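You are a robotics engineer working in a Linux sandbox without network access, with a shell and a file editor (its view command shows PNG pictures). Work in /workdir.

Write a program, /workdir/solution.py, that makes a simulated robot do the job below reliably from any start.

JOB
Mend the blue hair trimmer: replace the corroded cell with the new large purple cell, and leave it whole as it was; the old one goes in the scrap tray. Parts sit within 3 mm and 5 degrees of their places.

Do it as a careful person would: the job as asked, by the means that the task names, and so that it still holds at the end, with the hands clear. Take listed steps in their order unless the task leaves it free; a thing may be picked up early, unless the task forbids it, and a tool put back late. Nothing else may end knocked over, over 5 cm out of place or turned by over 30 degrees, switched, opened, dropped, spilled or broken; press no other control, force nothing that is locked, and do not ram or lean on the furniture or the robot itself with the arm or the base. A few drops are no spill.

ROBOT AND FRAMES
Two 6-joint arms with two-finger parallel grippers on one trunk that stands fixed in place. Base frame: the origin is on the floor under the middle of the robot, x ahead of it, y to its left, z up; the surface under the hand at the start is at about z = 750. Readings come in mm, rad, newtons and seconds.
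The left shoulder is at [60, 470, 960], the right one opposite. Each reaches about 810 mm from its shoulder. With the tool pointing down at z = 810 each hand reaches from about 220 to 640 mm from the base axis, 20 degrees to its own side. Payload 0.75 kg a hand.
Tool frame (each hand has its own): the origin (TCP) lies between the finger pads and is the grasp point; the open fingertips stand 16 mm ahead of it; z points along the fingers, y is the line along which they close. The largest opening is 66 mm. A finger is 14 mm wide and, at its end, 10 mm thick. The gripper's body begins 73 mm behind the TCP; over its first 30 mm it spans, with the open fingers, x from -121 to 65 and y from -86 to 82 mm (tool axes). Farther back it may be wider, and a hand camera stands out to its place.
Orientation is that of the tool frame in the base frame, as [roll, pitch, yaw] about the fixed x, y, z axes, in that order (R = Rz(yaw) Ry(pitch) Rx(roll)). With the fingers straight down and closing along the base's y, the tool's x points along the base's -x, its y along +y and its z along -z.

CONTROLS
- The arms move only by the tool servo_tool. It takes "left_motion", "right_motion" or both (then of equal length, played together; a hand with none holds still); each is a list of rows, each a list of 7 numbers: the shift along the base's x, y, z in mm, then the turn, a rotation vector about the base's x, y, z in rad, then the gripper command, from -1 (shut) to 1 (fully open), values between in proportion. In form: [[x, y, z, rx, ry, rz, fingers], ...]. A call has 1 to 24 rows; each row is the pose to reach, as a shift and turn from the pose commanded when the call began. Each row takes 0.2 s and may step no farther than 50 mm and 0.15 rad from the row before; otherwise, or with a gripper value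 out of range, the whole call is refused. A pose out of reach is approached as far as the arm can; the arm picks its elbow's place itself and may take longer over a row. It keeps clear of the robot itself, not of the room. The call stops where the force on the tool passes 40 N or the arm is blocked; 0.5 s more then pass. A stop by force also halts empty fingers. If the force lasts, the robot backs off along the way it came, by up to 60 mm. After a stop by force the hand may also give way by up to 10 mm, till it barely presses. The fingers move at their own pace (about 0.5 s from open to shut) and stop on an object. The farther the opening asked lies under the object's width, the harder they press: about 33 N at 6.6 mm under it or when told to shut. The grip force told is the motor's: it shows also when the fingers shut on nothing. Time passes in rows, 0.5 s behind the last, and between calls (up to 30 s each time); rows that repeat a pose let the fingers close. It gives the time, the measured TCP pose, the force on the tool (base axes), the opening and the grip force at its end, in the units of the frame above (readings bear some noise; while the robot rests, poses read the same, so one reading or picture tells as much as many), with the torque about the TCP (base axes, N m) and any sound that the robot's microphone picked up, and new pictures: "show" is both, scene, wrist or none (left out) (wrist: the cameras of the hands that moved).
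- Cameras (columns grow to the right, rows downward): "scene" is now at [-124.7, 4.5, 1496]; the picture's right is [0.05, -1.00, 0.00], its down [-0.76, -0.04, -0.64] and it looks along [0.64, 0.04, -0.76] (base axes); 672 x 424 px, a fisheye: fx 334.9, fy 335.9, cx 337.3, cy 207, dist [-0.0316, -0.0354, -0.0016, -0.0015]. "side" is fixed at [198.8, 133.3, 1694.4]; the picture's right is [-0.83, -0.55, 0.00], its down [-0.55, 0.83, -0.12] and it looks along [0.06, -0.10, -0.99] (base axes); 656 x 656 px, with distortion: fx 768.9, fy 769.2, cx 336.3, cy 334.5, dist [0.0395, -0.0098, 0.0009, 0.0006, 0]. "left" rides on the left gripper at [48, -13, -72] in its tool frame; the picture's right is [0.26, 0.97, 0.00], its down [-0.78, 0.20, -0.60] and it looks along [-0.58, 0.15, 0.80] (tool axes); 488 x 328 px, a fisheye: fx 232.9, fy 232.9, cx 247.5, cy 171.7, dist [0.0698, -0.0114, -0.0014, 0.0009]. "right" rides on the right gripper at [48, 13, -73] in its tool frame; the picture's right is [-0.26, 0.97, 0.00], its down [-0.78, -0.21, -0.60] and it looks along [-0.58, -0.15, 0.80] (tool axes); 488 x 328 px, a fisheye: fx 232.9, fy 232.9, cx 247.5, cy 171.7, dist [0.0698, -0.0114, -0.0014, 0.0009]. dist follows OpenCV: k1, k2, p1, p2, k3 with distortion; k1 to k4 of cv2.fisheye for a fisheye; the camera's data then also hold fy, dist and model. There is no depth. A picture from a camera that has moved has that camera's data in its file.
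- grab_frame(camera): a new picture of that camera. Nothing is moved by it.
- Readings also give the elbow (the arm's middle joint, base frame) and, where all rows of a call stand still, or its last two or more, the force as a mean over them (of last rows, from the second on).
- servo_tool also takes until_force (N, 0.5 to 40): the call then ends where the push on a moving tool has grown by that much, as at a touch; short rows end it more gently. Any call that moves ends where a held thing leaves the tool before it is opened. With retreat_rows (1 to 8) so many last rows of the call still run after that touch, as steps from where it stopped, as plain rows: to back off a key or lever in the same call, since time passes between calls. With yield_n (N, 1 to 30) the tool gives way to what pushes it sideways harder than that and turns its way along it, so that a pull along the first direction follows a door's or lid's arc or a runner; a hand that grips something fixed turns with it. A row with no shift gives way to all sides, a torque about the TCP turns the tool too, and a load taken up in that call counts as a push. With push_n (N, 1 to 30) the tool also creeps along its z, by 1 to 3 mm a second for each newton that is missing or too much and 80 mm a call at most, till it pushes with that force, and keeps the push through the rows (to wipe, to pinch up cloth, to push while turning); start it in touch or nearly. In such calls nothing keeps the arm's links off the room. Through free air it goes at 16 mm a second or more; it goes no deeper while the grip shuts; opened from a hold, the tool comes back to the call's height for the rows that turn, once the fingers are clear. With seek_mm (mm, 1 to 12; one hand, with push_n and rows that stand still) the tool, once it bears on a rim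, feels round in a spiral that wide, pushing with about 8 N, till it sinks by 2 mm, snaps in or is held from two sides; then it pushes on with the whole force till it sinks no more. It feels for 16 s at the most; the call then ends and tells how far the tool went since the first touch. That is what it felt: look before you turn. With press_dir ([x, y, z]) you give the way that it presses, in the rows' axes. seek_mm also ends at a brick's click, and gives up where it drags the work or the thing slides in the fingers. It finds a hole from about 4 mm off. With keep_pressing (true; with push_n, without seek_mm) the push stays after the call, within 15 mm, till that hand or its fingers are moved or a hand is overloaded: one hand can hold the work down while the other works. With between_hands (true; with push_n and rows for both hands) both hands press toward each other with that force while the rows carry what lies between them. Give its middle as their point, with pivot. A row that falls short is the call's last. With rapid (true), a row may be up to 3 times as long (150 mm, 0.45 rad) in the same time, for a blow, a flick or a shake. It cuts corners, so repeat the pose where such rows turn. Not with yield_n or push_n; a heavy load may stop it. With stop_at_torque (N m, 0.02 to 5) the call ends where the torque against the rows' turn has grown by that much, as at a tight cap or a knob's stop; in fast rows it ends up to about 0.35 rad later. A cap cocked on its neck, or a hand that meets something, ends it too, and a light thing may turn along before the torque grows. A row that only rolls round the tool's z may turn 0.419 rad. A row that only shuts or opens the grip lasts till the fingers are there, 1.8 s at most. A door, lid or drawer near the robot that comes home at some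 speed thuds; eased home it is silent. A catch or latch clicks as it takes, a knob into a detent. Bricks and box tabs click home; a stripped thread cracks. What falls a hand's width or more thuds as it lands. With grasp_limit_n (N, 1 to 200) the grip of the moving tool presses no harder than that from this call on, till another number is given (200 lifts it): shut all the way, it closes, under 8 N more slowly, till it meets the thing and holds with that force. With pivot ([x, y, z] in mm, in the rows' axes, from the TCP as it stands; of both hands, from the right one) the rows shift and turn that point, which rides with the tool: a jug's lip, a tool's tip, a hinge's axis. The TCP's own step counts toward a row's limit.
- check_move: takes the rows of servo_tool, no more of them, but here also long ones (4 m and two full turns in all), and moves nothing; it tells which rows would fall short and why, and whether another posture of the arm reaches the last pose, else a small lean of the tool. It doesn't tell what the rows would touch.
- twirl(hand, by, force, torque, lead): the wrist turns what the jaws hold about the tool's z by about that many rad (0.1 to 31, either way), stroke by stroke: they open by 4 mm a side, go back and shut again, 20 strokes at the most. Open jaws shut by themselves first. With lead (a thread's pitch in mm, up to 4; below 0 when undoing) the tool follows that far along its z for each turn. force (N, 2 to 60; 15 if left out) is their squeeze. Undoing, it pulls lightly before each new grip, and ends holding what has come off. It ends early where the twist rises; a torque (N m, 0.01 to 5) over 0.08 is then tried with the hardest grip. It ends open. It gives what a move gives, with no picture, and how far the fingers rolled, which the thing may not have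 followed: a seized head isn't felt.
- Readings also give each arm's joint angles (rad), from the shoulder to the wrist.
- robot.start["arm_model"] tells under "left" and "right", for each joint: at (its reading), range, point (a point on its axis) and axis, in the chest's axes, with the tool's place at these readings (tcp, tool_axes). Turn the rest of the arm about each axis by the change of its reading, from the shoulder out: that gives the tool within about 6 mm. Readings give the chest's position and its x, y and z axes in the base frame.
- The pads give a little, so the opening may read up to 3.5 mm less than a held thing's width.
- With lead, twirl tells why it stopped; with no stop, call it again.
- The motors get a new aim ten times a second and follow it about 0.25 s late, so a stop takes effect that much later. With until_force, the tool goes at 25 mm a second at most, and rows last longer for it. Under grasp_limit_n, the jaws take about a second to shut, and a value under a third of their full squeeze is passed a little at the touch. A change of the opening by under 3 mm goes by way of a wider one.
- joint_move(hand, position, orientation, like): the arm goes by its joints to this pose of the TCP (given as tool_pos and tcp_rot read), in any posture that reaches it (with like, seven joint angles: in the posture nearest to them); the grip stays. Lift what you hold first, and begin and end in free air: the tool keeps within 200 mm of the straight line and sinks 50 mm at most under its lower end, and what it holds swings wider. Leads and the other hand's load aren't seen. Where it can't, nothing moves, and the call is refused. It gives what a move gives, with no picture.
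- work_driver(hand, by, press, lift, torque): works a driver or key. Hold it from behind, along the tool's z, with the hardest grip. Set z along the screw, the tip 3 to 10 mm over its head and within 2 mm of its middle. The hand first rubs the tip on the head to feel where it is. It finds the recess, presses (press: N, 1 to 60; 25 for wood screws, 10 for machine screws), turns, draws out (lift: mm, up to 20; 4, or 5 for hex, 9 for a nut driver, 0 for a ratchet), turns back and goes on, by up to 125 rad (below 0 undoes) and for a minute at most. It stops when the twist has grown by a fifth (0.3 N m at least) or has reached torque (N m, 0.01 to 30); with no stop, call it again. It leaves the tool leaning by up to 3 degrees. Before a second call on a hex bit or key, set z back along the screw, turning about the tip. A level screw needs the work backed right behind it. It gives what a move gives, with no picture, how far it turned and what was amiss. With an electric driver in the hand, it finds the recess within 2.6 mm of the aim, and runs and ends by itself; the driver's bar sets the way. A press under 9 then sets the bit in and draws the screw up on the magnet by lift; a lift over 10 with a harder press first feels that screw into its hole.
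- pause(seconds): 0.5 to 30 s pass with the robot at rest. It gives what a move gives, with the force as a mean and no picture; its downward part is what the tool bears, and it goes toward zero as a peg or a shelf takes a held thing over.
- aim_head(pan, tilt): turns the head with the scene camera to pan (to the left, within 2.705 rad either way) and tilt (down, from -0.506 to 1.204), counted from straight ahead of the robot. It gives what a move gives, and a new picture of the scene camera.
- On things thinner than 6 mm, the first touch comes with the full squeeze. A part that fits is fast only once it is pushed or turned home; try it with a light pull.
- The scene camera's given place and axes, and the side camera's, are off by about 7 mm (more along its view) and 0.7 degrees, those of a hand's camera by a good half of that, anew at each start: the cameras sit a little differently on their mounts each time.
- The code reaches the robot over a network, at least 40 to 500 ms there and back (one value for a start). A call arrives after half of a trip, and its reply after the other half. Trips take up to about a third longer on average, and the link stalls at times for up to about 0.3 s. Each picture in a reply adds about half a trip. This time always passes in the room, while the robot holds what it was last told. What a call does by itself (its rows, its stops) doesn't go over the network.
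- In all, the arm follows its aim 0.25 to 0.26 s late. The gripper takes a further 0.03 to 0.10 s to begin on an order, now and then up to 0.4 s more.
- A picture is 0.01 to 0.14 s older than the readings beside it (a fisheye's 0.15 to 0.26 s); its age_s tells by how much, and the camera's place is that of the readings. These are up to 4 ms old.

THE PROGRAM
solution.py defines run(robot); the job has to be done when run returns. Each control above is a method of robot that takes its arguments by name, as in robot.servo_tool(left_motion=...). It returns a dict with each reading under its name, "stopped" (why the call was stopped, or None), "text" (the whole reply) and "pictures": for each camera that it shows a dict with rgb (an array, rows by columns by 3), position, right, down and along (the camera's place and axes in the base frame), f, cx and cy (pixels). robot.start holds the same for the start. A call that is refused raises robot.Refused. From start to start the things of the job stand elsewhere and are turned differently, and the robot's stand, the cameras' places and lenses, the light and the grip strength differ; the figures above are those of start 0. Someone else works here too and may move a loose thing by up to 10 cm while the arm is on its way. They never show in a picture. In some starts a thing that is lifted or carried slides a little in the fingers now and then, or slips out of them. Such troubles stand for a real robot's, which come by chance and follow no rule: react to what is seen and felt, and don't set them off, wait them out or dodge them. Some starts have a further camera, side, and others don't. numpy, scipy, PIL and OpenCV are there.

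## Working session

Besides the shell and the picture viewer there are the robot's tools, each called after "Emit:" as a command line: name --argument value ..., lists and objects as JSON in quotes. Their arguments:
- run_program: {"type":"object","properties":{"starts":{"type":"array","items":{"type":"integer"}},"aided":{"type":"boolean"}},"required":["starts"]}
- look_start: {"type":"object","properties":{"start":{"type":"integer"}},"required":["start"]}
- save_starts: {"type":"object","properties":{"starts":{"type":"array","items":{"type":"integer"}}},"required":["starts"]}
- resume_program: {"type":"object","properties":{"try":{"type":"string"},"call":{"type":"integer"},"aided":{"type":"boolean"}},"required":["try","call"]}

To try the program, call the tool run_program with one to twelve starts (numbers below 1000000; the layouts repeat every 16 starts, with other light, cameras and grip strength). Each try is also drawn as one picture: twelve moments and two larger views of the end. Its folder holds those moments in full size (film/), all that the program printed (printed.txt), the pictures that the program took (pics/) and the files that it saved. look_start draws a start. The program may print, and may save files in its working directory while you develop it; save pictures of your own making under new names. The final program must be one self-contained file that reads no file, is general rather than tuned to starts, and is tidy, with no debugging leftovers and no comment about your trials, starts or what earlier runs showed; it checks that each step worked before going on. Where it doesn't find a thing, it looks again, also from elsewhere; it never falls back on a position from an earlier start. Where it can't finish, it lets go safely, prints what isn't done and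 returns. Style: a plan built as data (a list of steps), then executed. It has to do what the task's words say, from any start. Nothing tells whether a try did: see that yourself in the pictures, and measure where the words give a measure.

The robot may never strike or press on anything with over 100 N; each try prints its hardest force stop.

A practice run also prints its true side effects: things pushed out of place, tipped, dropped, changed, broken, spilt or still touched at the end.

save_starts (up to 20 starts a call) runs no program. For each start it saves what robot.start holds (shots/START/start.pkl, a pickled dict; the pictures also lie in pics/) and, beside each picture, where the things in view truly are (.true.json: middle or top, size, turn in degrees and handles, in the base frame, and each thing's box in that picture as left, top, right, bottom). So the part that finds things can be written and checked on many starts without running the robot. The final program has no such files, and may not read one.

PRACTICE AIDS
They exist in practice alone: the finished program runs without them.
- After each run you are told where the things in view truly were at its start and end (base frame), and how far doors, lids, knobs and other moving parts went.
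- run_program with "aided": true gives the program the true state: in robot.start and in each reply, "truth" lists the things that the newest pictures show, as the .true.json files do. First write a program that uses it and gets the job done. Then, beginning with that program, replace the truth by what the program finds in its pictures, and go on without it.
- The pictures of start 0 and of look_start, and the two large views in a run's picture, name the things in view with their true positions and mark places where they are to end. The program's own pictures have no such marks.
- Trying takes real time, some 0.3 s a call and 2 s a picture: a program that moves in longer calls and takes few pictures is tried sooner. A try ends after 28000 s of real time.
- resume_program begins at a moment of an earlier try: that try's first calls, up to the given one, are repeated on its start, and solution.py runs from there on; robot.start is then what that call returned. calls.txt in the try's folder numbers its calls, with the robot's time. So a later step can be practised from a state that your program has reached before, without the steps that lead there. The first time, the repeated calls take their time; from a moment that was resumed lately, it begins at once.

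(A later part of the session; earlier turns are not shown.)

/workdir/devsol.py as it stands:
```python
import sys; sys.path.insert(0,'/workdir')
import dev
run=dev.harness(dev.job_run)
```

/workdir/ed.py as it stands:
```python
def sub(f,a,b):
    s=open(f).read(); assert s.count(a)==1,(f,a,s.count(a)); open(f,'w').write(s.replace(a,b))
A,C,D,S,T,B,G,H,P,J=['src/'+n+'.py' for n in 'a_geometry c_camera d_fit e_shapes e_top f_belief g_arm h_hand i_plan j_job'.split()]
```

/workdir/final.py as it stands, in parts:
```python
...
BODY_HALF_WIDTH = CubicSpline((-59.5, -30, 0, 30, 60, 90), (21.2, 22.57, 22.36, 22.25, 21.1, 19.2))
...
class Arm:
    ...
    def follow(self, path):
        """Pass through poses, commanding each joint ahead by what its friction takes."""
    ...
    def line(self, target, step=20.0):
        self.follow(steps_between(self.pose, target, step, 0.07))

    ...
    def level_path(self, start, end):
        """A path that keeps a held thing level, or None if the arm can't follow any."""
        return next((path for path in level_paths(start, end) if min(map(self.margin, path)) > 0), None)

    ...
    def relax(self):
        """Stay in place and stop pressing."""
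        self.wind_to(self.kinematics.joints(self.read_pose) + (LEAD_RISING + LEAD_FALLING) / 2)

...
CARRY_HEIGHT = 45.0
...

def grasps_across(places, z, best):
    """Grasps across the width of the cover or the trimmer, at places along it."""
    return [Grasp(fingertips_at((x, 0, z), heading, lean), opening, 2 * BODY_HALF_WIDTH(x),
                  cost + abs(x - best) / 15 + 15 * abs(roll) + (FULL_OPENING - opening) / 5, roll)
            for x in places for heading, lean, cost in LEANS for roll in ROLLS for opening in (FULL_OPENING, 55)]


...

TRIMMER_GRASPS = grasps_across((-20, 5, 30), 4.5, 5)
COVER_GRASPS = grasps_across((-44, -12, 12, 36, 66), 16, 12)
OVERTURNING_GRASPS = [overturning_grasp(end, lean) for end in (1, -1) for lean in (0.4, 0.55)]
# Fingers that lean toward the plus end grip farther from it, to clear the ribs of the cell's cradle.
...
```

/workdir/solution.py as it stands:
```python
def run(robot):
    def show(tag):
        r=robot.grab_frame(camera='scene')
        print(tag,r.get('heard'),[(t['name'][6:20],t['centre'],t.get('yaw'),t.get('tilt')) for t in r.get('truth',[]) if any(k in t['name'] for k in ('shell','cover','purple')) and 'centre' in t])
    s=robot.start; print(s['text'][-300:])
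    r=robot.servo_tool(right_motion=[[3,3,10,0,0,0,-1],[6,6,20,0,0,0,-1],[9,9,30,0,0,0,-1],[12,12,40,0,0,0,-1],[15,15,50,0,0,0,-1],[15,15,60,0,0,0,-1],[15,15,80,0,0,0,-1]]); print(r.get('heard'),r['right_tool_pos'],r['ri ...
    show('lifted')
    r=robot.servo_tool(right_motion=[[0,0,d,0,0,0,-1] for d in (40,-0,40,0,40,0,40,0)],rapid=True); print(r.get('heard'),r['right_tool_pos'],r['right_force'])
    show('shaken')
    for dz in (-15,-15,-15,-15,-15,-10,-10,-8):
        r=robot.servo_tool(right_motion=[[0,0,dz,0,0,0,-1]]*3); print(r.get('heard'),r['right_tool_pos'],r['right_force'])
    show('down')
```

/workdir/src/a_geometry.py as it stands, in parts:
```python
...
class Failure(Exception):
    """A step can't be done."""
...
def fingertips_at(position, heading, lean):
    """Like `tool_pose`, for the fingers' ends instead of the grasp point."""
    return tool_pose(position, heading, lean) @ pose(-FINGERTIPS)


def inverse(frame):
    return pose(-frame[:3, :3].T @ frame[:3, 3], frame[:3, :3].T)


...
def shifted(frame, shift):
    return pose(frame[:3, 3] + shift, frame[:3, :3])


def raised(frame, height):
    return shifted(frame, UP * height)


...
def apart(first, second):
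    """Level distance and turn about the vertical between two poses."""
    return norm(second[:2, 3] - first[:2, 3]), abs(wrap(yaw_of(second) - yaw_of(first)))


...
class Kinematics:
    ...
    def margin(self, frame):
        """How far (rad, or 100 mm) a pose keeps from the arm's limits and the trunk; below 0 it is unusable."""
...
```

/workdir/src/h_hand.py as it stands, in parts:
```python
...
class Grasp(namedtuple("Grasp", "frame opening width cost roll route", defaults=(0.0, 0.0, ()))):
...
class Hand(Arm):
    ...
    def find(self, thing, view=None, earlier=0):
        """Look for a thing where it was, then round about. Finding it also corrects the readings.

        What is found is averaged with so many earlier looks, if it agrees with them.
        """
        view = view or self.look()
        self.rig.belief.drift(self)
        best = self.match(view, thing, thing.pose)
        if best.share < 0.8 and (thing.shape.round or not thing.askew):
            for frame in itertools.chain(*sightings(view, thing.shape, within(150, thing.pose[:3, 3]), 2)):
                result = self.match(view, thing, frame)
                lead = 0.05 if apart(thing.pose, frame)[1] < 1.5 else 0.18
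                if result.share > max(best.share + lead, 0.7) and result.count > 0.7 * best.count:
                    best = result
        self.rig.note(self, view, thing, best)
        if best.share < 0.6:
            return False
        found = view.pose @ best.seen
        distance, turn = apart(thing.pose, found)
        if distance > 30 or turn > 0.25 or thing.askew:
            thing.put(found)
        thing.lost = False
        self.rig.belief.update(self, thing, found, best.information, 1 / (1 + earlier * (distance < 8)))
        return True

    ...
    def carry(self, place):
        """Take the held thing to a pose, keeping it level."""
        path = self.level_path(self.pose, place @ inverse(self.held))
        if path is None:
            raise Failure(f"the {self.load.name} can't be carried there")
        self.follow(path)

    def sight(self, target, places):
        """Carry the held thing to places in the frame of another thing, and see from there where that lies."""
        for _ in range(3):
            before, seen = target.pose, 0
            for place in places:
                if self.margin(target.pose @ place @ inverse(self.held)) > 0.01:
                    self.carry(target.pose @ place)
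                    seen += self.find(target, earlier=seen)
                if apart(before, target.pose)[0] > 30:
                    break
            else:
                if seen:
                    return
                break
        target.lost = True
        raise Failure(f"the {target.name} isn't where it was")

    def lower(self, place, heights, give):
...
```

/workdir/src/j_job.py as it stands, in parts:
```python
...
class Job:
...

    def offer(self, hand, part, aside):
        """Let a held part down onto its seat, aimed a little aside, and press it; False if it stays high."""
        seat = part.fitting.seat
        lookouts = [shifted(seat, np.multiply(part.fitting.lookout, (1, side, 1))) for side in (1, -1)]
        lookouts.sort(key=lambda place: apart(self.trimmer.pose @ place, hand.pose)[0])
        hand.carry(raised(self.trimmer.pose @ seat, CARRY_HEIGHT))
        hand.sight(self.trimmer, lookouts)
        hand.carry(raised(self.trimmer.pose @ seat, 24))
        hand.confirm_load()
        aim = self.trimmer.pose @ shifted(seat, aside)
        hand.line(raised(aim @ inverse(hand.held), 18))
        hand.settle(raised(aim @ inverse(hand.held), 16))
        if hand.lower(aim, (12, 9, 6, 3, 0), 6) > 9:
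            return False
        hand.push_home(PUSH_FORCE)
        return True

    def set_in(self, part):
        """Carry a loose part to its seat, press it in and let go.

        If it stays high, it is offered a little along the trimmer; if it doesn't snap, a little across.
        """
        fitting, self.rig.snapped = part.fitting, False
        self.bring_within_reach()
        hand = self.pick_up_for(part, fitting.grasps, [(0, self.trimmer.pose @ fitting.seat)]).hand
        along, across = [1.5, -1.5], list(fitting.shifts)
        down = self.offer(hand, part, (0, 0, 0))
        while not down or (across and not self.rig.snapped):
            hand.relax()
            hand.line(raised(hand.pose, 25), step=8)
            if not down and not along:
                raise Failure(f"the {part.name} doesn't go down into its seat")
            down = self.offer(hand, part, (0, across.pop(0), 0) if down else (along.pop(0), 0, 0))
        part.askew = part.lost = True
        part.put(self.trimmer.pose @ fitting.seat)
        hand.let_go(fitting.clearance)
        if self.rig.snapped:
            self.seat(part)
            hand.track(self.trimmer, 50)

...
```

```bash
cd /workdir && cat header.txt build.py && cat src/e_shapes.py && cat src/d_fit.py
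```

```text
"""Replace the corroded cell of the blue hair trimmer with the new purple one.

The head camera tells roughly where things lie. The hands' cameras then fit edge models to them, which
also corrects the arms' readings. The job is the list PLAN at the end of this file.
"""
import glob,re
src=''.join(open(f).read() for f in sorted(glob.glob('/workdir/src/*.py')))
src=re.sub(r'\n    def (note|tell)\(self, \*details\):\n        pass\n','',src)
src=''.join(l for l in src.splitlines(True) if not re.search(r'rig\.(note|tell)\(',l))
head=open('/workdir/header.txt').read()
open('/workdir/final.py','w').write(head+src)
print(len((head+src).splitlines()),'lines; longest',max(map(len,src.splitlines())))


# ---------------------------------------------------------------- shapes (mm)
# The trimmer's frame lies on the bench under its middle, x toward the tail; the cover shares it.
# A cell's frame is at its middle, with the white plus end toward -x.

DARKER = (-0.33, -0.33, -0.33)
BRIGHTER = (0.33, 0.33, 0.33)
LESS_RED = (-0.7, -0.3, 0.0)
MORE_RED = (0.7, 0.3, 0.0)
BLUER = (-0.9, 0.0, 0.55)
BODY_HALF_WIDTH = CubicSpline((-59.5, -30, 0, 30, 60, 90), (21.2, 22.57, 22.36, 22.25, 21.1, 19.2))
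RIM_Z = 11.5
CELL_SEAT = pose((52.3, 0, 13))


# edges: what is fitted to a picture; hull: points round the thing; rest_z: its frame's height on the
# bench; body: (colour, from x, to x, half width, height) of the patch that it is sought by; mark: the
# like of a patch that tells its ends apart; doubt: how well a fit can tell its three shifts and three turns.
class Shape(namedtuple("Shape", "edges hull rest_z body mark doubt")):
    @property
    def colour(self):
        return self.body[0]

    @property
    def round(self):
        return self.colour in ("pink", "purple")

    @property
    def middle(self):
        return (self.hull.min(0) + self.hull.max(0)) / 2


def body_outline(inset):
    corner, radius = np.linspace(math.pi / 2, 0, 7), 8 - inset
    x = np.r_[np.linspace(-59.5, 83.5, 14), 85.5 + radius * np.cos(corner)]
    return np.c_[x, BODY_HALF_WIDTH(x) - 8 + radius * np.r_[np.ones(14), np.sin(corner)]]


def nose_outline(inset):
    corner, radius = np.linspace(0, math.pi / 2, 7), 8.2 - inset
    x = np.r_[-82.3 - radius * np.cos(corner), -59.5]
    return np.c_[x, np.interp(x, (-88, -59.5), (19.3, 21.7)) - 8.2 + radius * np.r_[np.sin(corner), 1]]


def rounded(side_z, face_z):
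    """(height, inset) pairs of a rounded edge between a side and the top or bottom face."""
    return [(side_z + (face_z - side_z) * math.sin(angle), abs(face_z - side_z) * (1 - math.cos(angle)))
            for angle in np.linspace(0, math.pi / 2, 6)]


def housing(outline, levels):
    half = np.array([(x, y, z) for z, inset in levels for x, y in outline(inset)])
    return np.vstack([half, half * (1, -1, 1)])


def patch(first, last, half_width, z, radius=0.5):
    """A closed clockwise line round a level rectangle with rounded corners."""
    angles = np.linspace(0, math.pi / 2, 6)
    x, y = (last - first) / 2 - radius * (1 - np.sin(angles)), half_width - radius * (1 - np.cos(angles))
    x, y = np.r_[x, x[::-1], -x, -x[::-1], x[0]], np.r_[y, -y[::-1], -y, y[::-1], y[0]]
    return np.c_[x + (first + last) / 2, y, np.full(len(x), z)]


def cylinder(first, last, radius, z=0.0, flat=0.0):
    angles = np.linspace(0, 2 * math.pi, 33)
    y = radius * np.cos(angles) + flat * np.sign(np.cos(angles))
    return np.vstack([np.c_[np.full(33, x), y, z + radius * np.sin(angles)] for x in (first, last)])


def ring(x, radius, z, tint):
    points = cylinder(x, x, radius, z)[:33][::-1]
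    return Seam(points, points - (x, 0, z), tint)


NOSE = housing(nose_outline, rounded(5, 0) + rounded(22.3, 26))
BUTTON = Seam(patch(-7.6, 12.8, 6.6, 29.2, 6.3), UP, MORE_RED)


def closed_trimmer():
    body = housing(body_outline, rounded(5, 0) + rounded(23, 27))
    edges = [Solid(body, LESS_RED, [Solid(NOSE + (1.5, 0, 0))]),
             Solid(NOSE, None, [Solid(body - (1.5, 0, 0))]),
             Seam([(-59.5, -17.5, 27), (-59.5, 17.5, 27)], UP, LESS_RED), BUTTON]
    x = np.linspace(-58, 84, 15)
    for side in (1, -1):
        line = np.c_[x, side * BODY_HALF_WIDTH(x), np.full(15, RIM_Z)]
        edges.append(Seam(line[::side], (0, side, 0), (-0.3, 0, 1.0)))
    return Shape(edges, np.vstack([body, NOSE]), BENCH_Z,
                 ("blue", -59, 93, 20, 23), ("grey", -88, -63, 17), (0.3, 0.3, 0.5, 0.02, 0.008, 0.005))


def loose_cover():
    body = housing(body_outline, [(RIM_Z, 0)] + rounded(23, 27))
    return Shape([Solid(body, BLUER), BUTTON], body, BENCH_Z - 9.7,
                 ("blue", -59, 93, 20, 23), ("white", -6, 11, 5), (0.3, 0.3, 0.6, 0.03, 0.008, 0.005))


def open_trimmer(loaded):
    body = housing(body_outline, rounded(5, 0) + [(RIM_Z, -0.2)])
    nose = Solid(NOSE, None, [Solid(body - (1.5, 0, 0))])
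    motor = Solid(cylinder(-47.5, -10.9, 10.6, 11.5, 3.8), BRIGHTER, [nose])
    cell = [Solid(cylinder(19.8, 84.7, 9.5, 13), (0.6, 0, 0.3))] if loaded else []
    contact = Solid(np.vstack([patch(14.6, 18.1, 7.1, z) for z in (8, 17.3)]), (1.0, -0.5, -0.5), [motor] + cell)
    side = np.c_[body_outline(1.8), np.full(21, RIM_Z)]
    edges = [nose, motor, contact,
             Solid(body, DARKER, [Solid(NOSE + (1.5, 0, 0)), motor] + cell),
             Seam(np.vstack([side, side[::-1] * (1, -1, 1)]), UP, DARKER, [motor, nose] + cell),
             Seam(patch(-7.9, 12.5, 14.3, 7.7), UP, (-0.5, 0, 1.0), [motor, contact] + cell),
             Seam(patch(-2.7, 7.3, 5, 15.2), UP, (0.6, 0.3, 0), [motor, contact])]
    if loaded:
        edges += cell + [ring(34.1, 9.5, 13, (0.5, -1.5, 0.5))]
    else:
        edges += [Seam(patch(33.4, 44.1, 5.8, 1.5), UP, BRIGHTER, [motor, contact]),
                  Seam(patch(44.1, 71.5, 4.5, 1.5), UP, DARKER, [motor, contact])]
    return Shape(edges, np.vstack([body, NOSE]), BENCH_Z,
                 ("black", -59, 92, 21, 11), ("blue", -8, 12, 13), (0.3, 0.3, 0.6, 0.04, 0.01, 0.005))


def loose_cell(colour):
    sleeve = Solid(cylinder(-17.4, 32.5, 8.9), (0.7, -1.5, 0.8), [Solid(cylinder(-31.6, -16.4, 8.9))])
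    cap = Solid(cylinder(-31.6, -17.4, 8.9), None, [Solid(cylinder(-18.4, 32.5, 8.9))])
    return Shape([sleeve, cap, ring(-17.4, 8.9, 0, (0, -1, 0))], cylinder(-32.5, 32.5, 9), BENCH_Z + 9,
                 (colour, -17, 32, 7.5, 2), ("white", -31, -19, 7), (0.3, 0.3, 0.8, 3.0, 0.03, 0.008))


END_FOR_END = turned(pose(), UP * math.pi, (7.55, 0, 0))  # a cell turned about the middle of its sleeve


def scrap_tray():
    walls = np.vstack([patch(-58, 58, 46, z, 8) for z in (0, 24)])
    return Shape([Solid(walls, (0.7, -1.0, -0.2))], walls, BENCH_Z,
                 ("red", -56, 56, 44, 15), None, (2, 2, 15, 0.1, 0.1, 0.03))


CLOSED, LOADED, EMPTY, COVER = closed_trimmer(), open_trimmer(True), open_trimmer(False), loose_cover()
# A cover on its back has a shape of its own, whose frame is turned over so that its z points up again.
UPTURN = turned(pose(), (math.pi, 0, 0), COVER.middle)
UPTURNED = COVER._replace(edges=[Solid(transform(UPTURN, COVER.hull), BLUER)], mark=None)


def tilt_of(shape, frame):
    """How far a shape at a pose is from lying level; a cell's roll doesn't count."""
    return math.asin(abs(frame[2, 0])) if shape.round else math.acos(min(frame[2, 2], 1))


def finger_edges(width):
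    """The fingertips' outline as the hand's camera sees it, in the tool frame."""
    edges = []
    for side in (1, -1):
        line = np.array([(14.8, 16.3, -15), (8.9, 0.5, 17), (-1.5, 0.5, 15.8), (-19.9, 5.6, -35)])
        line = ((line + (0, width / 2, 0)) * (1, side, 1))[::-side]
        for start, end in zip(line, line[1:]):
            trim = 1.2 * unit(end - start)
            edges.append(Seam([start + trim, end - trim], (0.5, 0, -0.85), DARKER))
    return edges


def finger_solids(width):
    tip = np.array([(14.8, 16.3, -15), (8.9, 0.5, 17), (-1.5, 0.5, 15.8), (-19.9, 5.6, -35),
                    (-30, 8, -62), (20, 6, -35), (24, 40, -45), (20, 40, -70)])
    return [Solid((tip + (0, width / 2, 0)) * (1, side, 1)) for side in (1, -1)]


# ---------------------------------------------------------------- fitting shapes to pictures

def densify(line, spacing=1.0):
    along = np.r_[0, np.cumsum(np.linalg.norm(np.diff(line[:, :3], axis=0), axis=1))]
    places = np.linspace(0, along[-1], int(along[-1] / spacing) + 2)
    return np.stack([np.interp(places, along, column) for column in line.T], 1)


class Solid:
    """A convex part. Its outline is an edge, across which the colour changes by `tint` going in."""

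    def __init__(self, points, tint=None, behind=()):
        self.points, self.tint, self.behind = np.asarray(points, float), tint, behind

    def curve(self, seen):
        rays = unit(transform(seen, self.points))
        axis = unit(unit(rays.min(0) + rays.max(0)) + unit(rays.mean(0)))
        side = unit(np.cross(axis, (0.3, 0.9, -0.3)))
        flat = rays @ np.stack([side, np.cross(axis, side)], 1) / np.maximum(rays @ axis, 0.02)[:, None]
        order = cv2.convexHull(flat.astype(np.float32), returnPoints=False)[:, 0]
        points = densify(self.points[np.r_[order, order[0]]])
        return points, np.ones(len(points), bool)

    def mask(self, view, seen):
        image = np.zeros(view.rgb.shape[:2], np.uint8)
        pixels = view.project(transform(seen, self.curve(seen)[0]))
        return cv2.fillPoly(image, [np.round(pixels).astype(np.int32)], 1)


class Seam:
    """A line on a surface; seen from outside, the colour to its right differs by `tint`."""

    def __init__(self, points, normals, tint, behind=()):
        line = densify(np.hstack([points, np.broadcast_to(normals, np.shape(points))]))
        self.points, self.normals, self.tint, self.behind = line[:, :3], unit(line[:, 3:]), tint, behind

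    def curve(self, seen):
        toward_camera = unit(inverse(seen)[:3, 3] - self.points)
        return self.points, (toward_camera * self.normals).sum(1) > 0.25


def edge_points(view, features, seen):
    """Points about 4 pixels apart on the visible edges: 3-D places, image normals, tints."""
    height, width = view.hidden.shape
    found = []
    for feature in features:
        points, visible = feature.curve(seen)
        pixels = view.project(transform(seen, points))
        steps = np.gradient(pixels, axis=0)
        along = np.cumsum(np.linalg.norm(steps, axis=1))
        visible = visible & (np.diff(along // 4, prepend=0) > 0)
        blocked = view.hidden
        for solid in feature.behind:
            blocked = blocked | cv2.dilate(solid.mask(view, seen), np.ones((3, 3)))
        column, row = np.round(pixels).astype(int).T
        visible &= (column > 2) & (column < width - 3) & (row > 2) & (row < height - 3)
        visible[visible] = blocked[row[visible], column[visible]] == 0
        normals = unit(steps[visible]) @ np.array([[0, 1], [-1, 0]])
        tints = np.tile(feature.tint if feature.tint is not None else (0, 0, 0), (visible.sum(), 1))
        found.append(np.hstack([points[visible], normals, tints]))
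    found = np.vstack(found)
    return found[:, :3], found[:, 3:5], found[:, 5:]


def match_edges(view, pixels, normals, tints, reach):
    """How far along each normal the best edge lies, and how much it counts (0 to 1)."""
    offsets = np.arange(-reach - 1.5, reach + 1.51, 0.5)
    tangents = normals[:, ::-1] * (1, -1)
    lines = pixels[:, None] + offsets[None, :, None] * normals[:, None]
    colours = sum(view.sample(view.tone, lines + side * tangents[:, None]) for side in (-1.3, 0, 1.3)) / 3
    change = colours[:, 4:] - colours[:, :-4]
    offsets = offsets[2:-2]
    strength = np.where(tints.any(1)[:, None], np.einsum("nkc,nc->nk", change, tints),
                        np.linalg.norm(change, axis=2) / 1.7)
    before, middle, after = strength[:, :-2], strength[:, 1:-1], strength[:, 2:]
    peaks = (middle > before) & (middle >= after) & (middle > 0)
    merit = peaks * np.sqrt(np.abs(middle)) * np.exp(-0.5 * (offsets[1:-1] / (0.7 * reach)) ** 2)
    rows, best = np.arange(len(pixels)), merit.argmax(1)
    before, middle, after = before[rows, best], middle[rows, best], after[rows, best]
    fraction = 0.5 * (before - after) / np.minimum(before - 2 * middle + after, -1e-6)
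    weights = peaks[rows, best] * np.clip((middle - 0.25) / 0.9, 0, 1)
    return offsets[1:-1][best] + 0.5 * np.clip(fraction, -1, 1), weights


Fit = namedtuple("Fit", "seen share count information")


def fit(view, features, guess, spread):
    """Refine a thing's pose in the camera's frame.

    `spread` is how uncertain the guess is: three shifts and three turns in the thing's own axes.
    Gives the pose, the share and number of its edges that were found, and what they tell of it.
    """
    seen = guess
    stiffness = np.diag(1 / np.asarray(spread, float) ** 2)
    for reach in (7, 5, 4, 3, 3, 2.5):
        points, normals, tints = edge_points(view, features, seen)
        if len(points) < 10:
            return Fit(guess, 0.0, 0, None)
        pixels = view.project(transform(seen, points))
        offsets, weights = match_edges(view, pixels, normals, tints, reach)
        slopes = np.stack([((view.project(transform(seen, points + 0.1 * axis)) - pixels) * normals).sum(1)
                           for axis in np.eye(3)], 1) / 0.1
        jacobian = np.hstack([slopes, np.cross(points, slopes)])
        pull = difference(np.eye(4), inverse(seen) @ guess)
        step = np.zeros(6)
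        for scale in np.array([0.6, 0.4, 0.3, 0.25, 0.25]) * reach:
            misses = offsets - jacobian @ step
            trust = weights / (1 + (misses / scale) ** 2) ** 2 / max(1.0, scale) ** 2
            step = np.linalg.solve(jacobian.T * trust @ jacobian + stiffness,
                                   jacobian.T * trust @ offsets + stiffness @ pull)
        seen = seen @ moved(np.eye(4), step)
    good = (weights > 0.2) & (np.abs(offsets - jacobian @ step) < 1.2)
    return Fit(seen, good.sum() / max(len(good), 40), int(good.sum()), jacobian.T * trust @ jacobian)


def best_fit(view, features, guess, spread, shifts, yaws=(0.0,)):
    """Like `fit`, but first looks for the thing at these shifts and yaws from the guess."""
    points, normals, tints = edge_points(view, features, guess)
    tinted = np.flatnonzero(tints.any(1))
    if len(tinted) < 12:
        return Fit(guess, 0.0, 0, None)
    chosen = tinted[::max(1, len(tinted) // 60)]
    points, normals, tints = points[chosen], normals[chosen], tints[chosen]
    contrast = []
    for yaw in yaws:
        pixels = view.project(transform(guess, points @ rotation(UP * yaw).T + shifts[:, None]))
        change = view.sample(view.tone, pixels + 3 * normals) - view.sample(view.tone, pixels - 3 * normals)
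        contrast.append(np.clip((change * tints).sum(2), -1, 2).mean(1))
    contrast = np.array(contrast)
    best = Fit(guess, 0.0, 0, None)
    for nudge in (None, None, None, (0, 0, 5), (0, 0, -5), (0, 2, 0), (0, -2, 0)):
        if nudge is None:
            turn, place = np.unravel_index(contrast.argmax(), contrast.shape)
            contrast[:, np.linalg.norm(shifts - shifts[place], axis=1) < 4] = -9
            start = pose(shifts[place], rotation(UP * yaws[turn]))
        else:
            so_far = inverse(guess) @ best.seen
            start = pose(so_far[:3, 3] + nudge, rotation(UP * yaw_of(so_far)))
        best = max(best, fit(view, features, guess @ start, spread), key=lambda result: result.share)
        if best.share > 0.88 or (nudge and best.share < 0.4):
            break
    return best


def lattice(reaches, steps):
    """A grid of shifts about zero."""
    axes = [np.arange(-(reach // step), reach // step + 1) * step for reach, step in zip(reaches, steps)]
    return np.stack(np.meshgrid(*axes), -1).reshape(-1, 3)
```

```bash
cd /workdir && cp -r src bak/src_0050 && cat > p1.py <<'EOF'
from ed import *
sub(P,'''def grasps_across(places, z, best):
    """Grasps across the width of the cover or the trimmer, at places along it."""
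    return [Grasp(fingertips_at((x, 0, z), heading, lean), opening, 2 * BODY_HALF_WIDTH(x),
''','''def grasps_across(places, z, rise, best):
    """Grasps across the width of the cover or the trimmer, at places along it; `rise` mm higher per rad of lean."""
    return [Grasp(fingertips_at((x, 0, z + rise * lean), heading, lean), opening, 2 * BODY_HALF_WIDTH(x),
''')
sub(P,'''TRIMMER_GRASPS = grasps_across((-20, 5, 30), 4.5, 5)
COVER_GRASPS = grasps_across((-44, -12, 12, 36, 66), 16, 12)
''','''TRIMMER_GRASPS = grasps_across((-20, 5, 30), 4.5, 0, 5)
# The fingers' lower corners have to stay above the cover's rim, or they would pinch the shell as well.
COVER_GRASPS = grasps_across((-44, -12, 12, 36, 66), 16.5, 4, 12)
''')
sub(H,'''        if best.share < 0.6:
            return False
''','''        many_faint_edges = thing.shape.colour == "black" and best.count >= 110
        if best.share < (0.5 if many_faint_edges else 0.6):
            return False
''')
sub(H,'''    def sight(self, target, places):
        """Carry the held thing to places in the frame of another thing, and see from there where that lies."""
        for _ in range(3):
            before, seen = target.pose, 0
            for place in places:
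                if self.margin(target.pose @ place @ inverse(self.held)) > 0.01:
                    self.carry(target.pose @ place)
                    seen += self.find(target, earlier=seen)
                if apart(before, target.pose)[0] > 30:
                    break
            else:
                if seen:
                    return
                break
        target.lost = True
        raise Failure(f"the {target.name} isn't where it was")
''','''    def carry_near(self, frame, place):
        """Take the held thing to a place in a frame, or as near along its x as the arm gets; False if nowhere."""
        for x in (0, 20, -20, 40, -40, 65, -65, 90, -90):
            tool = frame @ shifted(place, (x, 0, 0)) @ inverse(self.held)
            path = self.margin(tool) > 0.01 and self.level_path(self.pose, tool)
            if path:
                self.follow(path)
                return True
        return False

    def sight(self, target, places, sure=True):
        """Carry the held thing to places in the frame of another thing, and see from there where that lies."""
        for _ in range(3):
            before, seen = target.pose, 0
            for place in places:
                if self.carry_near(target.pose, place):
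                    seen += self.find(target, earlier=seen)
                if apart(before, target.pose)[0] > 30:
                    break
            else:
                if seen:
                    return True
                break
        if sure:
            target.lost = True
            raise Failure(f"the {target.name} isn't where it was")
        return False
''')
sub(J,'''    def offer(self, hand, part, aside):
        """Let a held part down onto its seat, aimed a little aside, and press it; False if it stays high."""
        seat = part.fitting.seat
        lookouts = [shifted(seat, np.multiply(part.fitting.lookout, (1, side, 1))) for side in (1, -1)]
        lookouts.sort(key=lambda place: apart(self.trimmer.pose @ place, hand.pose)[0])
        hand.carry(raised(self.trimmer.pose @ seat, CARRY_HEIGHT))
        hand.sight(self.trimmer, lookouts)
        hand.carry''','''    def sight_seat(self, hand, part, sure):
        """See past a held part, from both sides, where the trimmer lies."""
        seat = part.fitting.seat
        lookouts = [shifted(seat, np.multiply(part.fitting.lookout, (1, side, 1))) for side in (1, -1)]
        lookouts.sort(key=lambda place: apart(self.trimmer.pose @ place, hand.pose)[0])
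        hand.carry(raised(self.trimmer.pose @ seat, CARRY_HEIGHT))
        return hand.sight(self.trimmer, lookouts, sure)

    def offer(self, hand, part, aside):
        """Let a held part down onto its seat, aimed a little aside, and press it; False if it stays high."""
        seat = part.fitting.seat
        hand.carry''')
sub(J,'''        If it stays high, it is offered a little along the trimmer; if it doesn't snap, a little across.
        """''','''        If it stays high, it is offered a little along the trimmer; if it doesn't snap, a little across. A trimmer
        that is gone after the part was down on it hangs on the part, and is set back with it.
        """''')
sub(J,'''        along, across = [1.5, -1.5], list(fitting.shifts)
        down = self.offer(hand, part, (0, 0, 0))
        while not down or (across and not self.rig.snapped):
            hand.relax()
            hand.line(raised(hand.pose, 25), step=8)
            if not down and not along:
                raise Failure(f"the {part.name} doesn't go down into its seat")
            down = self.offer(hand, part, (0, across.pop(0), 0) if down else (along.pop(0), 0, 0))
''','''        along, across, aside, down = [1.5, -1.5], list(fitting.shifts), (0, 0, 0), False
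        while True:
            if not self.sight_seat(hand, part, sure=not down):
                across, aside = [], (0, 0, 0)
            down = self.offer(hand, part, aside)
            if down and (self.rig.snapped or not across):
                break
            hand.relax()
            hand.line(raised(hand.pose, 25), step=8)
            if not down and not along:
                raise Failure(f"the {part.name} doesn't go down into its seat")
            aside = (0, across.pop(0), 0) if down else (along.pop(0), 0, 0)
''')
EOF
PYTHONPATH=/workdir python p1.py && python build.py && cp devsol.py solution.py && cat src/a_geometry.py | sed -n 1,120p
```

```text
1918 lines; longest 119
import itertools
import math
from collections import namedtuple

import cv2
import numpy as np
from scipy import linalg, ndimage, optimize
from scipy.interpolate import CubicSpline
from scipy.spatial.transform import Rotation

# ---------------------------------------------------------------- geometry

BENCH_Z = 750.0
UP = np.array([0.0, 0.0, 1.0])
TOOL_DOWN = np.diag([-1.0, 1.0, -1.0])
FINGERTIPS = np.array([3.7, 0.0, 16.4])


class Failure(Exception):
    """A step can't be done."""


class Hindered(Failure):
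    """An arm didn't get to where it was sent."""


def rotation(vector):
    return Rotation.from_rotvec(np.asarray(vector, float)).as_matrix()


def rotation_vector(matrix):
    return Rotation.from_matrix(matrix).as_rotvec()


def wrap(angle):
    return (angle + math.pi) % (2 * math.pi) - math.pi


def pose(position=(0, 0, 0), axes=None):
    result = np.eye(4)
    result[:3, 3] = position
    if axes is not None:
        result[:3, :3] = axes
    return result


def flat_pose(x, y, yaw, z=BENCH_Z):
    return pose((x, y, z), rotation(UP * yaw))


def tool_pose(position, heading, lean=0.0):
    """Fingers down, camera looking toward `heading`; a positive lean moves the wrist that way."""
    return pose(position, rotation(UP * heading) @ rotation((0, lean, 0)) @ TOOL_DOWN)


def fingertips_at(position, heading, lean):
    """Like `tool_pose`, for the fingers' ends instead of the grasp point."""
    return tool_pose(position, heading, lean) @ pose(-FINGERTIPS)


def inverse(frame):
    return pose(-frame[:3, :3].T @ frame[:3, 3], frame[:3, :3].T)


def transform(frame, points):
    return np.asarray(points, float) @ frame[:3, :3].T + frame[:3, 3]


def shifted(frame, shift):
    return pose(frame[:3, 3] + shift, frame[:3, :3])


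def raised(frame, height):
    return shifted(frame, UP * height)


def backed(tool, distance):
    return tool @ pose((0, 0, -distance))


def drawn_up(tool, distance):
    """A tool pose moved upward, square to the line along which the fingers close."""
    return shifted(tool, distance * unit(UP - tool[2, 1] * tool[:3, 1]))


def turned(frame, turn, point):
    """A pose turned by a rotation vector about a point."""
    return pose(point, rotation(turn)) @ pose(np.negative(point)) @ frame


def yaw_of(frame):
    return math.atan2(frame[1, 0], frame[0, 0])


def difference(start, end):
    """Shift and rotation vector that lead from one pose to the other, in the outer frame."""
    return np.r_[end[:3, 3] - start[:3, 3], rotation_vector(end[:3, :3] @ start[:3, :3].T)]


def moved(frame, change):
    return pose(frame[:3, 3] + change[:3], rotation(change[3:]) @ frame[:3, :3])


def norm(vector):
    return float(np.linalg.norm(vector))


def unit(vectors):
    return vectors / (np.linalg.norm(vectors, axis=-1, keepdims=True) + 1e-12)


def apart(first, second):
    """Level distance and turn about the vertical between two poses."""
    return norm(second[:2, 3] - first[:2, 3]), abs(wrap(yaw_of(second) - yaw_of(first)))


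def steps_between(start, end, longest, widest):
    """Evenly spaced poses that lead on from one pose to another, at most so many mm and rad apart."""
    change = difference(start, end)
    count = math.ceil(max(norm(change[:3]) / longest, norm(change[3:]) / widest, 1))
```

Emit:
run_program --starts '[118,119,113,111]'

```text
start 118: the program ran to its end; ended at 525 s after 302 calls; force stops 0; side effects: none; picture: runs/051_start118/film.png
truly, at the start (base frame, mm): large trimmer shell middle [381.0, 90.0, 764.0], turned -63.0 degrees; large purple cell middle [368.0, 422.0, 759.0], turned 153.0 degrees; blue trimmer cover middle [389.0, 75.0, 769.0], turned -63.0 degrees; scrap tray top [330.0, -85.0, 754.0], turned -90.0 degrees; scrap tray middle [330.0, -85.0, 762.0], turned -90.0 degrees; flux brush middle [518.0, -153.0, 754.0], turned -92.0 degrees; battery cell middle [555.0, 20.0, 759.0], turned 180.0 degrees; new parts tray middle [325.0, 320.0, 756.0], turned -90.0 degrees; brass wool pot middle [584.0, -68.0, 766.0], turned 90.0 degrees; battery cell middle [555.0, 62.0, 759.0], turned 180.0 degrees; spare cell tray middle [555.0, 60.0, 754.0], turned 90.0 degrees; flux tin lid middle [584.0, -148.0, 768.0], turned 90.0 degrees; battery cell middle [555.0, 104.0, 759.0], turned 180.0 degrees; flux tin middle [584.0, -148.0, 761.0], turned 90.0 degrees; soldering iron button middle [654.0, -118.0, 794.0], slid to -0.0 (shut 0.0, open 1.0); cordless soldering iron middle [654.0, -100.0, 784.0], turned 90.0 degrees
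truly, at the end (base frame, mm): large trimmer shell middle [382.0, 91.0, 764.0], turned -66.0 degrees; large purple cell middle [404.0, 43.0, 763.0], turned -67.0 degrees; blue trimmer cover middle [389.0, 76.0, 769.0], turned -66.0 degrees; corroded cell middle [334.0, -81.0, 763.0], turned 90.0 degrees; scrap tray top [330.0, -85.0, 754.0], turned -90.0 degrees; new parts tray middle [325.0, 320.0, 756.0], turned -90.0 degrees; contact cleaner nozzle middle [584.0, -416.0, 964.0], slid to -0.0 (shut 0.0, open 3.0); stubby screwdriver middle [518.0, -310.0, 766.0], turned 95.0 degrees; contact cleaner can middle [584.0, -408.0, 853.0], turned 90.0 degrees; cell charger plug middle [575.0, 427.0, 806.0], turned 0.0 degrees; scrap tray middle [330.0, -85.0, 762.0], turned -90.0 degrees; clear tape roll middle [582.0, -348.0, 762.0], turned 90.0 degrees; cell charger cord middle [584.0, 335.0, 757.0]; computer mouse middle [585.0, -250.0, 772.0], turned 174.0 degrees; flux brush middle [518.0, -153.0, 754.0], turned -92.0 degrees; thermal pad blister pack middle [620.0, -485.0, 756.0], turned 78.0 degrees
truly, parts that move: soldering iron button slides from 0 (shut) to 1 (open) mm: -0 at the start, -0 to -0 on the way, -0 at the end; contact cleaner nozzle slides from 0 (shut) to 3 (open) mm: -0 at the start, -0 to -0 on the way, -0 at the end; charger button slides from 0 (shut) to 1 (open) mm: -0 at the start, -0 to -0 on the way, -0 at the end; cell charger spring contact slides from -1 (shut) to 2 (open) mm: -0.6 at the start, -0.6 to -0.6 on the way, -0.6 at the end
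Trouble: stopped in row 6 (left hand): the held thing left the tool; the commanded pose is now the measured on
Done: the trimmer has its new cell and is closed; the corroded cell is in the scrap tray.
END calls 302 t 525.4 real 827 cpu 151

start 119: the program ran to its end; ended at 558 s after 275 calls; force stops 0; side effects: none; picture: runs/051_start119/film.png
truly, at the start (base frame, mm): large trimmer shell middle [357.0, 77.0, 764.0], turned -127.0 degrees; large purple cell middle [329.0, 199.0, 759.0], turned 11.0 degrees; blue trimmer cover middle [347.0, 63.0, 769.0], turned -127.0 degrees; scrap tray top [330.0, -135.0, 754.0], turned -90.0 degrees; new parts tray middle [325.0, 270.0, 756.0], turned -90.0 degrees; scrap tray middle [330.0, -135.0, 762.0], turned -90.0 degrees; cell charger plug middle [575.0, 377.0, 806.0], turned 0.0 degrees; cell charger cord middle [584.0, 285.0, 757.0]; battery cell middle [555.0, 54.0, 759.0], turned 180.0 degrees; cell charger middle [620.0, 140.0, 768.0], turned -90.0 degrees; battery cell middle [555.0, 12.0, 759.0], turned 180.0 degrees; spare cell tray middle [555.0, 10.0, 754.0], turned 90.0 degrees; battery cell middle [555.0, -30.0, 759.0], turned 180.0 degrees; flux brush middle [518.0, -203.0, 754.0], turned -92.0 degrees; brass wool pot middle [584.0, -118.0, 766.0], turned 90.0 degrees; flux tin lid middle [584.0, -198.0, 768.0], turned 90.0 degrees
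truly, at the end (base frame, mm): large trimmer shell middle [360.0, 72.0, 764.0], turned -126.0 degrees; large purple cell middle [329.0, 30.0, 763.0], turned -127.0 degrees; blue trimmer cover middle [350.0, 58.0, 769.0], turned -126.0 degrees; corroded cell middle [332.0, -133.0, 763.0], turned -90.0 degrees; scrap tray top [330.0, -135.0, 754.0], turned -90.0 degrees; new parts tray middle [325.0, 270.0, 756.0], turned -90.0 degrees; contact cleaner nozzle middle [584.0, -466.0, 964.0], slid to -0.0 (shut 0.0, open 3.0); stubby screwdriver middle [518.0, -360.0, 766.0], turned 95.0 degrees; contact cleaner can middle [584.0, -458.0, 853.0], turned 90.0 degrees; cell charger plug middle [575.0, 377.0, 806.0], turned 0.0 degrees; scrap tray middle [330.0, -135.0, 762.0], turned -90.0 degrees; clear tape roll middle [582.0, -398.0, 762.0], turned 90.0 degrees; computer mouse middle [585.0, -300.0, 772.0], turned 174.0 degrees; flux brush middle [518.0, -203.0, 754.0], turned -92.0 degrees; cell charger cord middle [584.0, 285.0, 757.0]; thermal pad blister pack middle [620.0, -535.0, 756.0], turned 78.0 degrees
truly, parts that move: contact cleaner nozzle slides from 0 (shut) to 3 (open) mm: -0 at the start, -0 to -0 on the way, -0 at the end; charger button slides from 0 (shut) to 1 (open) mm: -0 at the start, -0 to -0 on the way, -0 at the end; cell charger spring contact slides from -1 (shut) to 2 (open) mm: -0.6 at the start, -0.6 to -0.6 on the way, -0.6 at the end; soldering iron button slides from 0 (shut) to 1 (open) mm: -0 at the start, -0 to -0 on the way, -0 at the end
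Done: the trimmer has its new cell and is closed; the corroded cell is in the scrap tray.
END calls 275 t 557.9 real 816 cpu 109

start 113: the program ran to its end; ended at 461 s after 264 calls; force stops 0; side effects: none; picture: runs/051_start113/film.png
truly, at the start (base frame, mm): large trimmer shell middle [475.0, 71.0, 764.0], turned -90.0 degrees; large purple cell middle [374.0, 96.0, 759.0], turned 171.0 degrees; blue trimmer cover middle [475.0, 54.0, 769.0], turned -90.0 degrees; scrap tray top [380.0, -185.0, 754.0], turned -90.0 degrees; scrap tray middle [380.0, -185.0, 762.0], turned -90.0 degrees; new parts tray middle [375.0, 220.0, 756.0], turned -90.0 degrees; flux brush middle [568.0, -253.0, 754.0], turned -92.0 degrees; battery cell middle [605.0, -80.0, 759.0], turned 180.0 degrees; battery cell middle [605.0, -38.0, 759.0], turned 180.0 degrees; spare cell tray middle [605.0, -40.0, 754.0], turned 90.0 degrees; brass wool pot middle [634.0, -168.0, 766.0], turned 90.0 degrees; battery cell middle [605.0, 4.0, 759.0], turned 180.0 degrees; flux tin lid middle [634.0, -248.0, 768.0], turned 90.0 degrees; flux tin middle [634.0, -248.0, 761.0], turned 90.0 degrees; cell charger plug middle [625.0, 327.0, 806.0], turned 0.0 degrees; cell charger cord middle [634.0, 235.0, 757.0]
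truly, at the end (base frame, mm): large trimmer shell middle [473.0, 74.0, 764.0], turned -92.0 degrees; large purple cell middle [471.0, 22.0, 763.0], turned -93.0 degrees; blue trimmer cover middle [472.0, 57.0, 769.0], turned -92.0 degrees; corroded cell middle [381.0, -185.0, 763.0], turned -90.0 degrees; scrap tray top [380.0, -185.0, 754.0], turned -90.0 degrees; new parts tray middle [375.0, 220.0, 756.0], turned -90.0 degrees; scrap tray middle [380.0, -185.0, 762.0], turned -90.0 degrees; stubby screwdriver middle [568.0, -410.0, 766.0], turned 95.0 degrees; contact cleaner nozzle middle [634.0, -516.0, 964.0], slid to -0.0 (shut 0.0, open 3.0); flux brush middle [568.0, -253.0, 754.0], turned -92.0 degrees; contact cleaner can middle [634.0, -508.0, 853.0], turned 90.0 degrees; cell charger plug middle [625.0, 327.0, 806.0], turned 0.0 degrees; computer mouse middle [635.0, -350.0, 772.0], turned 174.0 degrees; clear tape roll middle [632.0, -448.0, 762.0], turned 90.0 degrees; flux tin lid middle [634.0, -248.0, 768.0], turned 90.0 degrees; flux tin middle [634.0, -248.0, 761.0], turned 90.0 degrees
truly, parts that move: contact cleaner nozzle slides from 0 (shut) to 3 (open) mm: -0 at the start, -0 to -0 on the way, -0 at the end; charger button slides from 0 (shut) to 1 (open) mm: -0 at the start, -0 to -0 on the way, -0 at the end; cell charger spring contact slides from -1 (shut) to 2 (open) mm: -0.6 at the start, -0.6 to -0.6 on the way, -0.6 at the end; cell tester spring contact slides from -1 (shut) to 2 (open) mm: -0.6 at the start, -0.6 to -0.6 on the way, -0.6 at the end
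Done: the trimmer has its new cell and is closed; the corroded cell is in the scrap tray.
END calls 264 t 461.0 real 722 cpu 93

start 111: the program ran to its end; ended at 511 s after 264 calls; force stops 0; side effects: none; picture: runs/051_start111/film.png
truly, at the start (base frame, mm): large trimmer shell middle [400.0, 100.0, 764.0], turned -38.0 degrees; large purple cell middle [281.0, 388.0, 759.0], turned 149.0 degrees; blue trimmer cover middle [414.0, 89.0, 769.0], turned -38.0 degrees; scrap tray top [308.0, -48.0, 754.0], turned -179.0 degrees; cell charger plug middle [575.0, 377.0, 806.0], turned 0.0 degrees; new parts tray middle [325.0, 270.0, 756.0], turned -90.0 degrees; cell charger cord middle [584.0, 285.0, 757.0]; scrap tray middle [308.0, -48.0, 762.0], turned -179.0 degrees; cell charger middle [620.0, 140.0, 768.0], turned -90.0 degrees; battery cell middle [555.0, 54.0, 759.0], turned 180.0 degrees; battery cell middle [555.0, 12.0, 759.0], turned 180.0 degrees; battery cell middle [555.0, -30.0, 759.0], turned 180.0 degrees; spare cell tray middle [555.0, 10.0, 754.0], turned 90.0 degrees; flux brush middle [518.0, -203.0, 754.0], turned -92.0 degrees; brass wool pot middle [584.0, -118.0, 766.0], turned 90.0 degrees; microfibre cloth middle [807.0, 302.0, 753.0]
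truly, at the end (base frame, mm): large trimmer shell middle [399.0, 97.0, 764.0], turned -37.0 degrees; large purple cell middle [441.0, 65.0, 763.0], turned -37.0 degrees; blue trimmer cover middle [413.0, 87.0, 769.0], turned -37.0 degrees; corroded cell middle [312.0, -48.0, 763.0], turned -19.0 degrees; scrap tray top [308.0, -48.0, 754.0], turned -179.0 degrees; new parts tray middle [325.0, 270.0, 756.0], turned -90.0 degrees; stubby screwdriver middle [518.0, -360.0, 766.0], turned 95.0 degrees; contact cleaner nozzle middle [584.0, -466.0, 964.0], slid to -0.0 (shut 0.0, open 3.0); cell charger plug middle [575.0, 377.0, 806.0], turned 0.0 degrees; contact cleaner can middle [584.0, -458.0, 853.0], turned 90.0 degrees; clear tape roll middle [582.0, -398.0, 762.0], turned 90.0 degrees; flux brush middle [518.0, -203.0, 754.0], turned -92.0 degrees; computer mouse middle [585.0, -300.0, 772.0], turned 174.0 degrees; cell charger cord middle [584.0, 285.0, 757.0]; scrap tray middle [308.0, -48.0, 762.0], turned -179.0 degrees; flux tin lid middle [584.0, -198.0, 768.0], turned 90.0 degrees
truly, parts that move: contact cleaner nozzle slides from 0 (shut) to 3 (open) mm: -0 at the start, -0 to -0 on the way, -0 at the end; charger button slides from 0 (shut) to 1 (open) mm: -0 at the start, -0 to -0 on the way, -0 at the end; cell charger spring contact slides from -1 (shut) to 2 (open) mm: -0.6 at the start, -0.6 to -0.6 on the way, -0.6 at the end; soldering iron button slides from 0 (shut) to 1 (open) mm: -0 at the start, -0 to -0 on the way, -0 at the end
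Done: the trimmer has its new cell and is closed; the corroded cell is in the scrap tray.
END calls 264 t 510.8 real 810 cpu 104
```

```bash
cd /workdir && for s in 118 119 113 111; do echo == $s; grep -E "STEP|plan|Trouble|snap|pop|thud" runs/051_start$s/out.txt | cut -c1-170; done
```

```text
== 118
STEP survey log 0 t 0.0
STEP take_cover_off log 6 t 10.9
[6] plan l wide cost 12.8 at [5.  0.  4.5] axis [-2.5  0.  -9.7] roll 0 open 66.0 goal [300.5 128.5] -95
Trouble: stopped in row 6 (left hand): the held thing left the tool; the commanded pose is now the measured one
[36] plan l wide cost 13.5 at [5.  0.  4.5] axis [-2.5  0.  -9.7] roll 0 open 66.0 goal [297.8 125.3] -94
[98] !! t=167.7 ['heard: pop']
[109] plan r wide cost 7.1 at [-26.4   0.2  19.5] axis [-4.5 -0.1 -8.9] roll 0.0 open 66.0 goal [ 437.4 -214.5] -94
STEP scrap_old_cell log 122 t 202.4
[161] !! t=294.4 ['heard: pop']
[171] plan r wide cost 0.0 at [-7.1 -0.4 -7.7] axis [-1.9 -0.  -9.8] roll 0.0 open 19 goal [332.5 -82.5] 90
STEP fit_new_cell log 187 t 334.4
[187] plan l wide cost 5.1 at [-2.2  0.  -4. ] axis [ 4.3 -0.  -9. ] roll 0 open 32 goal [289.4  73.4] -94
[220] !! t=387.8 ['heard: snap']
STEP put_cover_on log 226 t 395.8
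[226] plan r wide cost 1.0 at [12.   0.  17.5] axis [-2.5  0.  -9.7] roll 0 open 66.0 goal [295.5 120.7] -93
[259] !! t=459.6 ['heard: snap']
STEP put_trimmer_back log 265 t 466.4
[265] plan l wide cost 1.3 at [5.  0.  4.5] axis [ 2.5 -0.  -9.7] roll 0 open 66.0 goal [380.5  88.5] -65
STEP park log 299 t 512.0
== 119
STEP survey log 0 t 0.0
STEP take_cover_off log 6 t 13.1
[6] plan l wide cost 3.2 at [5.  0.  4.5] axis [ 2.5 -0.  -9.7] roll 0 open 66.0 goal [358.   61.7] -106
[82] plan r wide cost 5.5 at [-24.5   0.1  18.8] axis [-4.7 -0.  -8.8] roll 0.0 open 66.0 goal [ 458.2 -163.5] -96
STEP scrap_old_cell log 93 t 171.2
[127] !! t=269.1 ['heard: pop']
[138] plan r wide cost 0.0 at [-8.1 -0.8 -8.3] axis [-2.3 -0.  -9.7] roll 0.0 open 19 goal [ 337.5 -132.5] -90
STEP fit_new_cell log 152 t 312.5
[152] plan l wide cost 1.0 at [-8.  0. -4.] axis [  0.   0. -10.] roll 0 open 32 goal [339.3   8.5] -107
[197] !! t=406.1 ['heard: snap']
STEP put_cover_on log 203 t 415.5
[203] plan r wide cost 2.6 at [12.   0.  17.5] axis [-2.5  0.  -9.7] roll 0 open 66.0 goal [357.   54.6] -107
[236] !! t=487.4 ['heard: snap']
STEP put_trimmer_back log 242 t 496.4
[242] plan l wide cost 0.0 at [5.  0.  4.5] axis [ 2.5 -0.  -9.7] roll 0 open 66.0 goal [358.   81.7] -126
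STEP park log 272 t 549.3
== 113
STEP survey log 0 t 0.0
STEP take_cover_off log 6 t 12.3
[6] plan l wide cost 10.7 at [5.  0.  4.5] axis [ 2.5 -0.  -9.7] roll 0 open 66.0 goal [454.8  33.5] -101
[72] !! t=115.2 ['heard: pop']
[80] plan r wide cost 4.4 at [-23.6  -0.1  18.3] axis [-4.6 -0.  -8.9] roll 0.0 open 66.0 goal [338.4  11.2] -71
STEP scrap_old_cell log 92 t 145.8
[123] !! t=230.6 ['heard: pop']
[133] plan r wide cost 0.0 at [ -4.2  -1.1 -12.8] axis [-1.3 -0.  -9.9] roll 0.0 open 19 goal [ 387.5 -180. ] -90
STEP fit_new_cell log 147 t 266.7
[147] plan l wide cost 2.6 at [-4.8  0.  -4. ] axis [ 2.5 -0.  -9.7] roll 0 open 32 goal [440.2 -16.9] -102
[183] !! t=322.6 ['heard: snap']
STEP put_cover_on log 189 t 330.9
[189] plan r wide cost 1.8 at [12.   0.  17.5] axis [-2.5  0.  -9.7] roll 0 open 66.0 goal [452.2  34.2] -104
[224] !! t=397.2 ['heard: snap']
STEP put_trimmer_back log 230 t 405.0
[230] plan l wide cost 0.1 at [5.  0.  4.5] axis [ 2.5 -0.  -9.7] roll 0 open 66.0 goal [474.8  73.5] -91
STEP park log 261 t 452.4
== 111
STEP survey log 0 t 0.0
STEP take_cover_off log 6 t 12.0
[6] plan l wide cost 10.0 at [-20.    0.    4.5] axis [ 2.5 -0.  -9.7] roll 0 open 66.0 goal [440.  -18.2] -75
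[66] !! t=121.1 ['heard: pop']
[76] plan r wide cost 4.1 at [-24.2   0.3  20.1] axis [-4.8  0.  -8.8] roll 0.0 open 66.0 goal [ 443.2 -217.7] -86
STEP scrap_old_cell log 88 t 156.6
[121] !! t=241.8 ['heard: pop']
[131] plan r wide cost 1.6 at [-7.8 -0.5 -7.9] axis [-2.3  0.  -9.7] roll 0.0 open 19 goal [310.  -42.5] -20
STEP fit_new_cell log 145 t 279.8
[145] plan l wide cost 3.7 at [-2.2  0.  -4. ] axis [ 4.3 -0.  -9. ] roll 0 open 32 goal [448.9 -69.3] -77
[182] !! t=344.5 ['heard: snap']
STEP put_cover_on log 188 t 352.8
[188] plan r wide cost 0.0 at [12.   0.  17.5] axis [-2.5  0.  -9.7] roll 0 open 66.0 goal [438.2 -18.2] -77
[221] !! t=425.0 ['heard: snap']
STEP put_trimmer_back log 227 t 432.9
[227] plan l wide cost 4.8 at [-20.    0.    4.5] axis [ 2.5 -0.  -9.7] roll 0 open 66.0 goal [400.  101.8] -35
STEP park log 260 t 497.7
```

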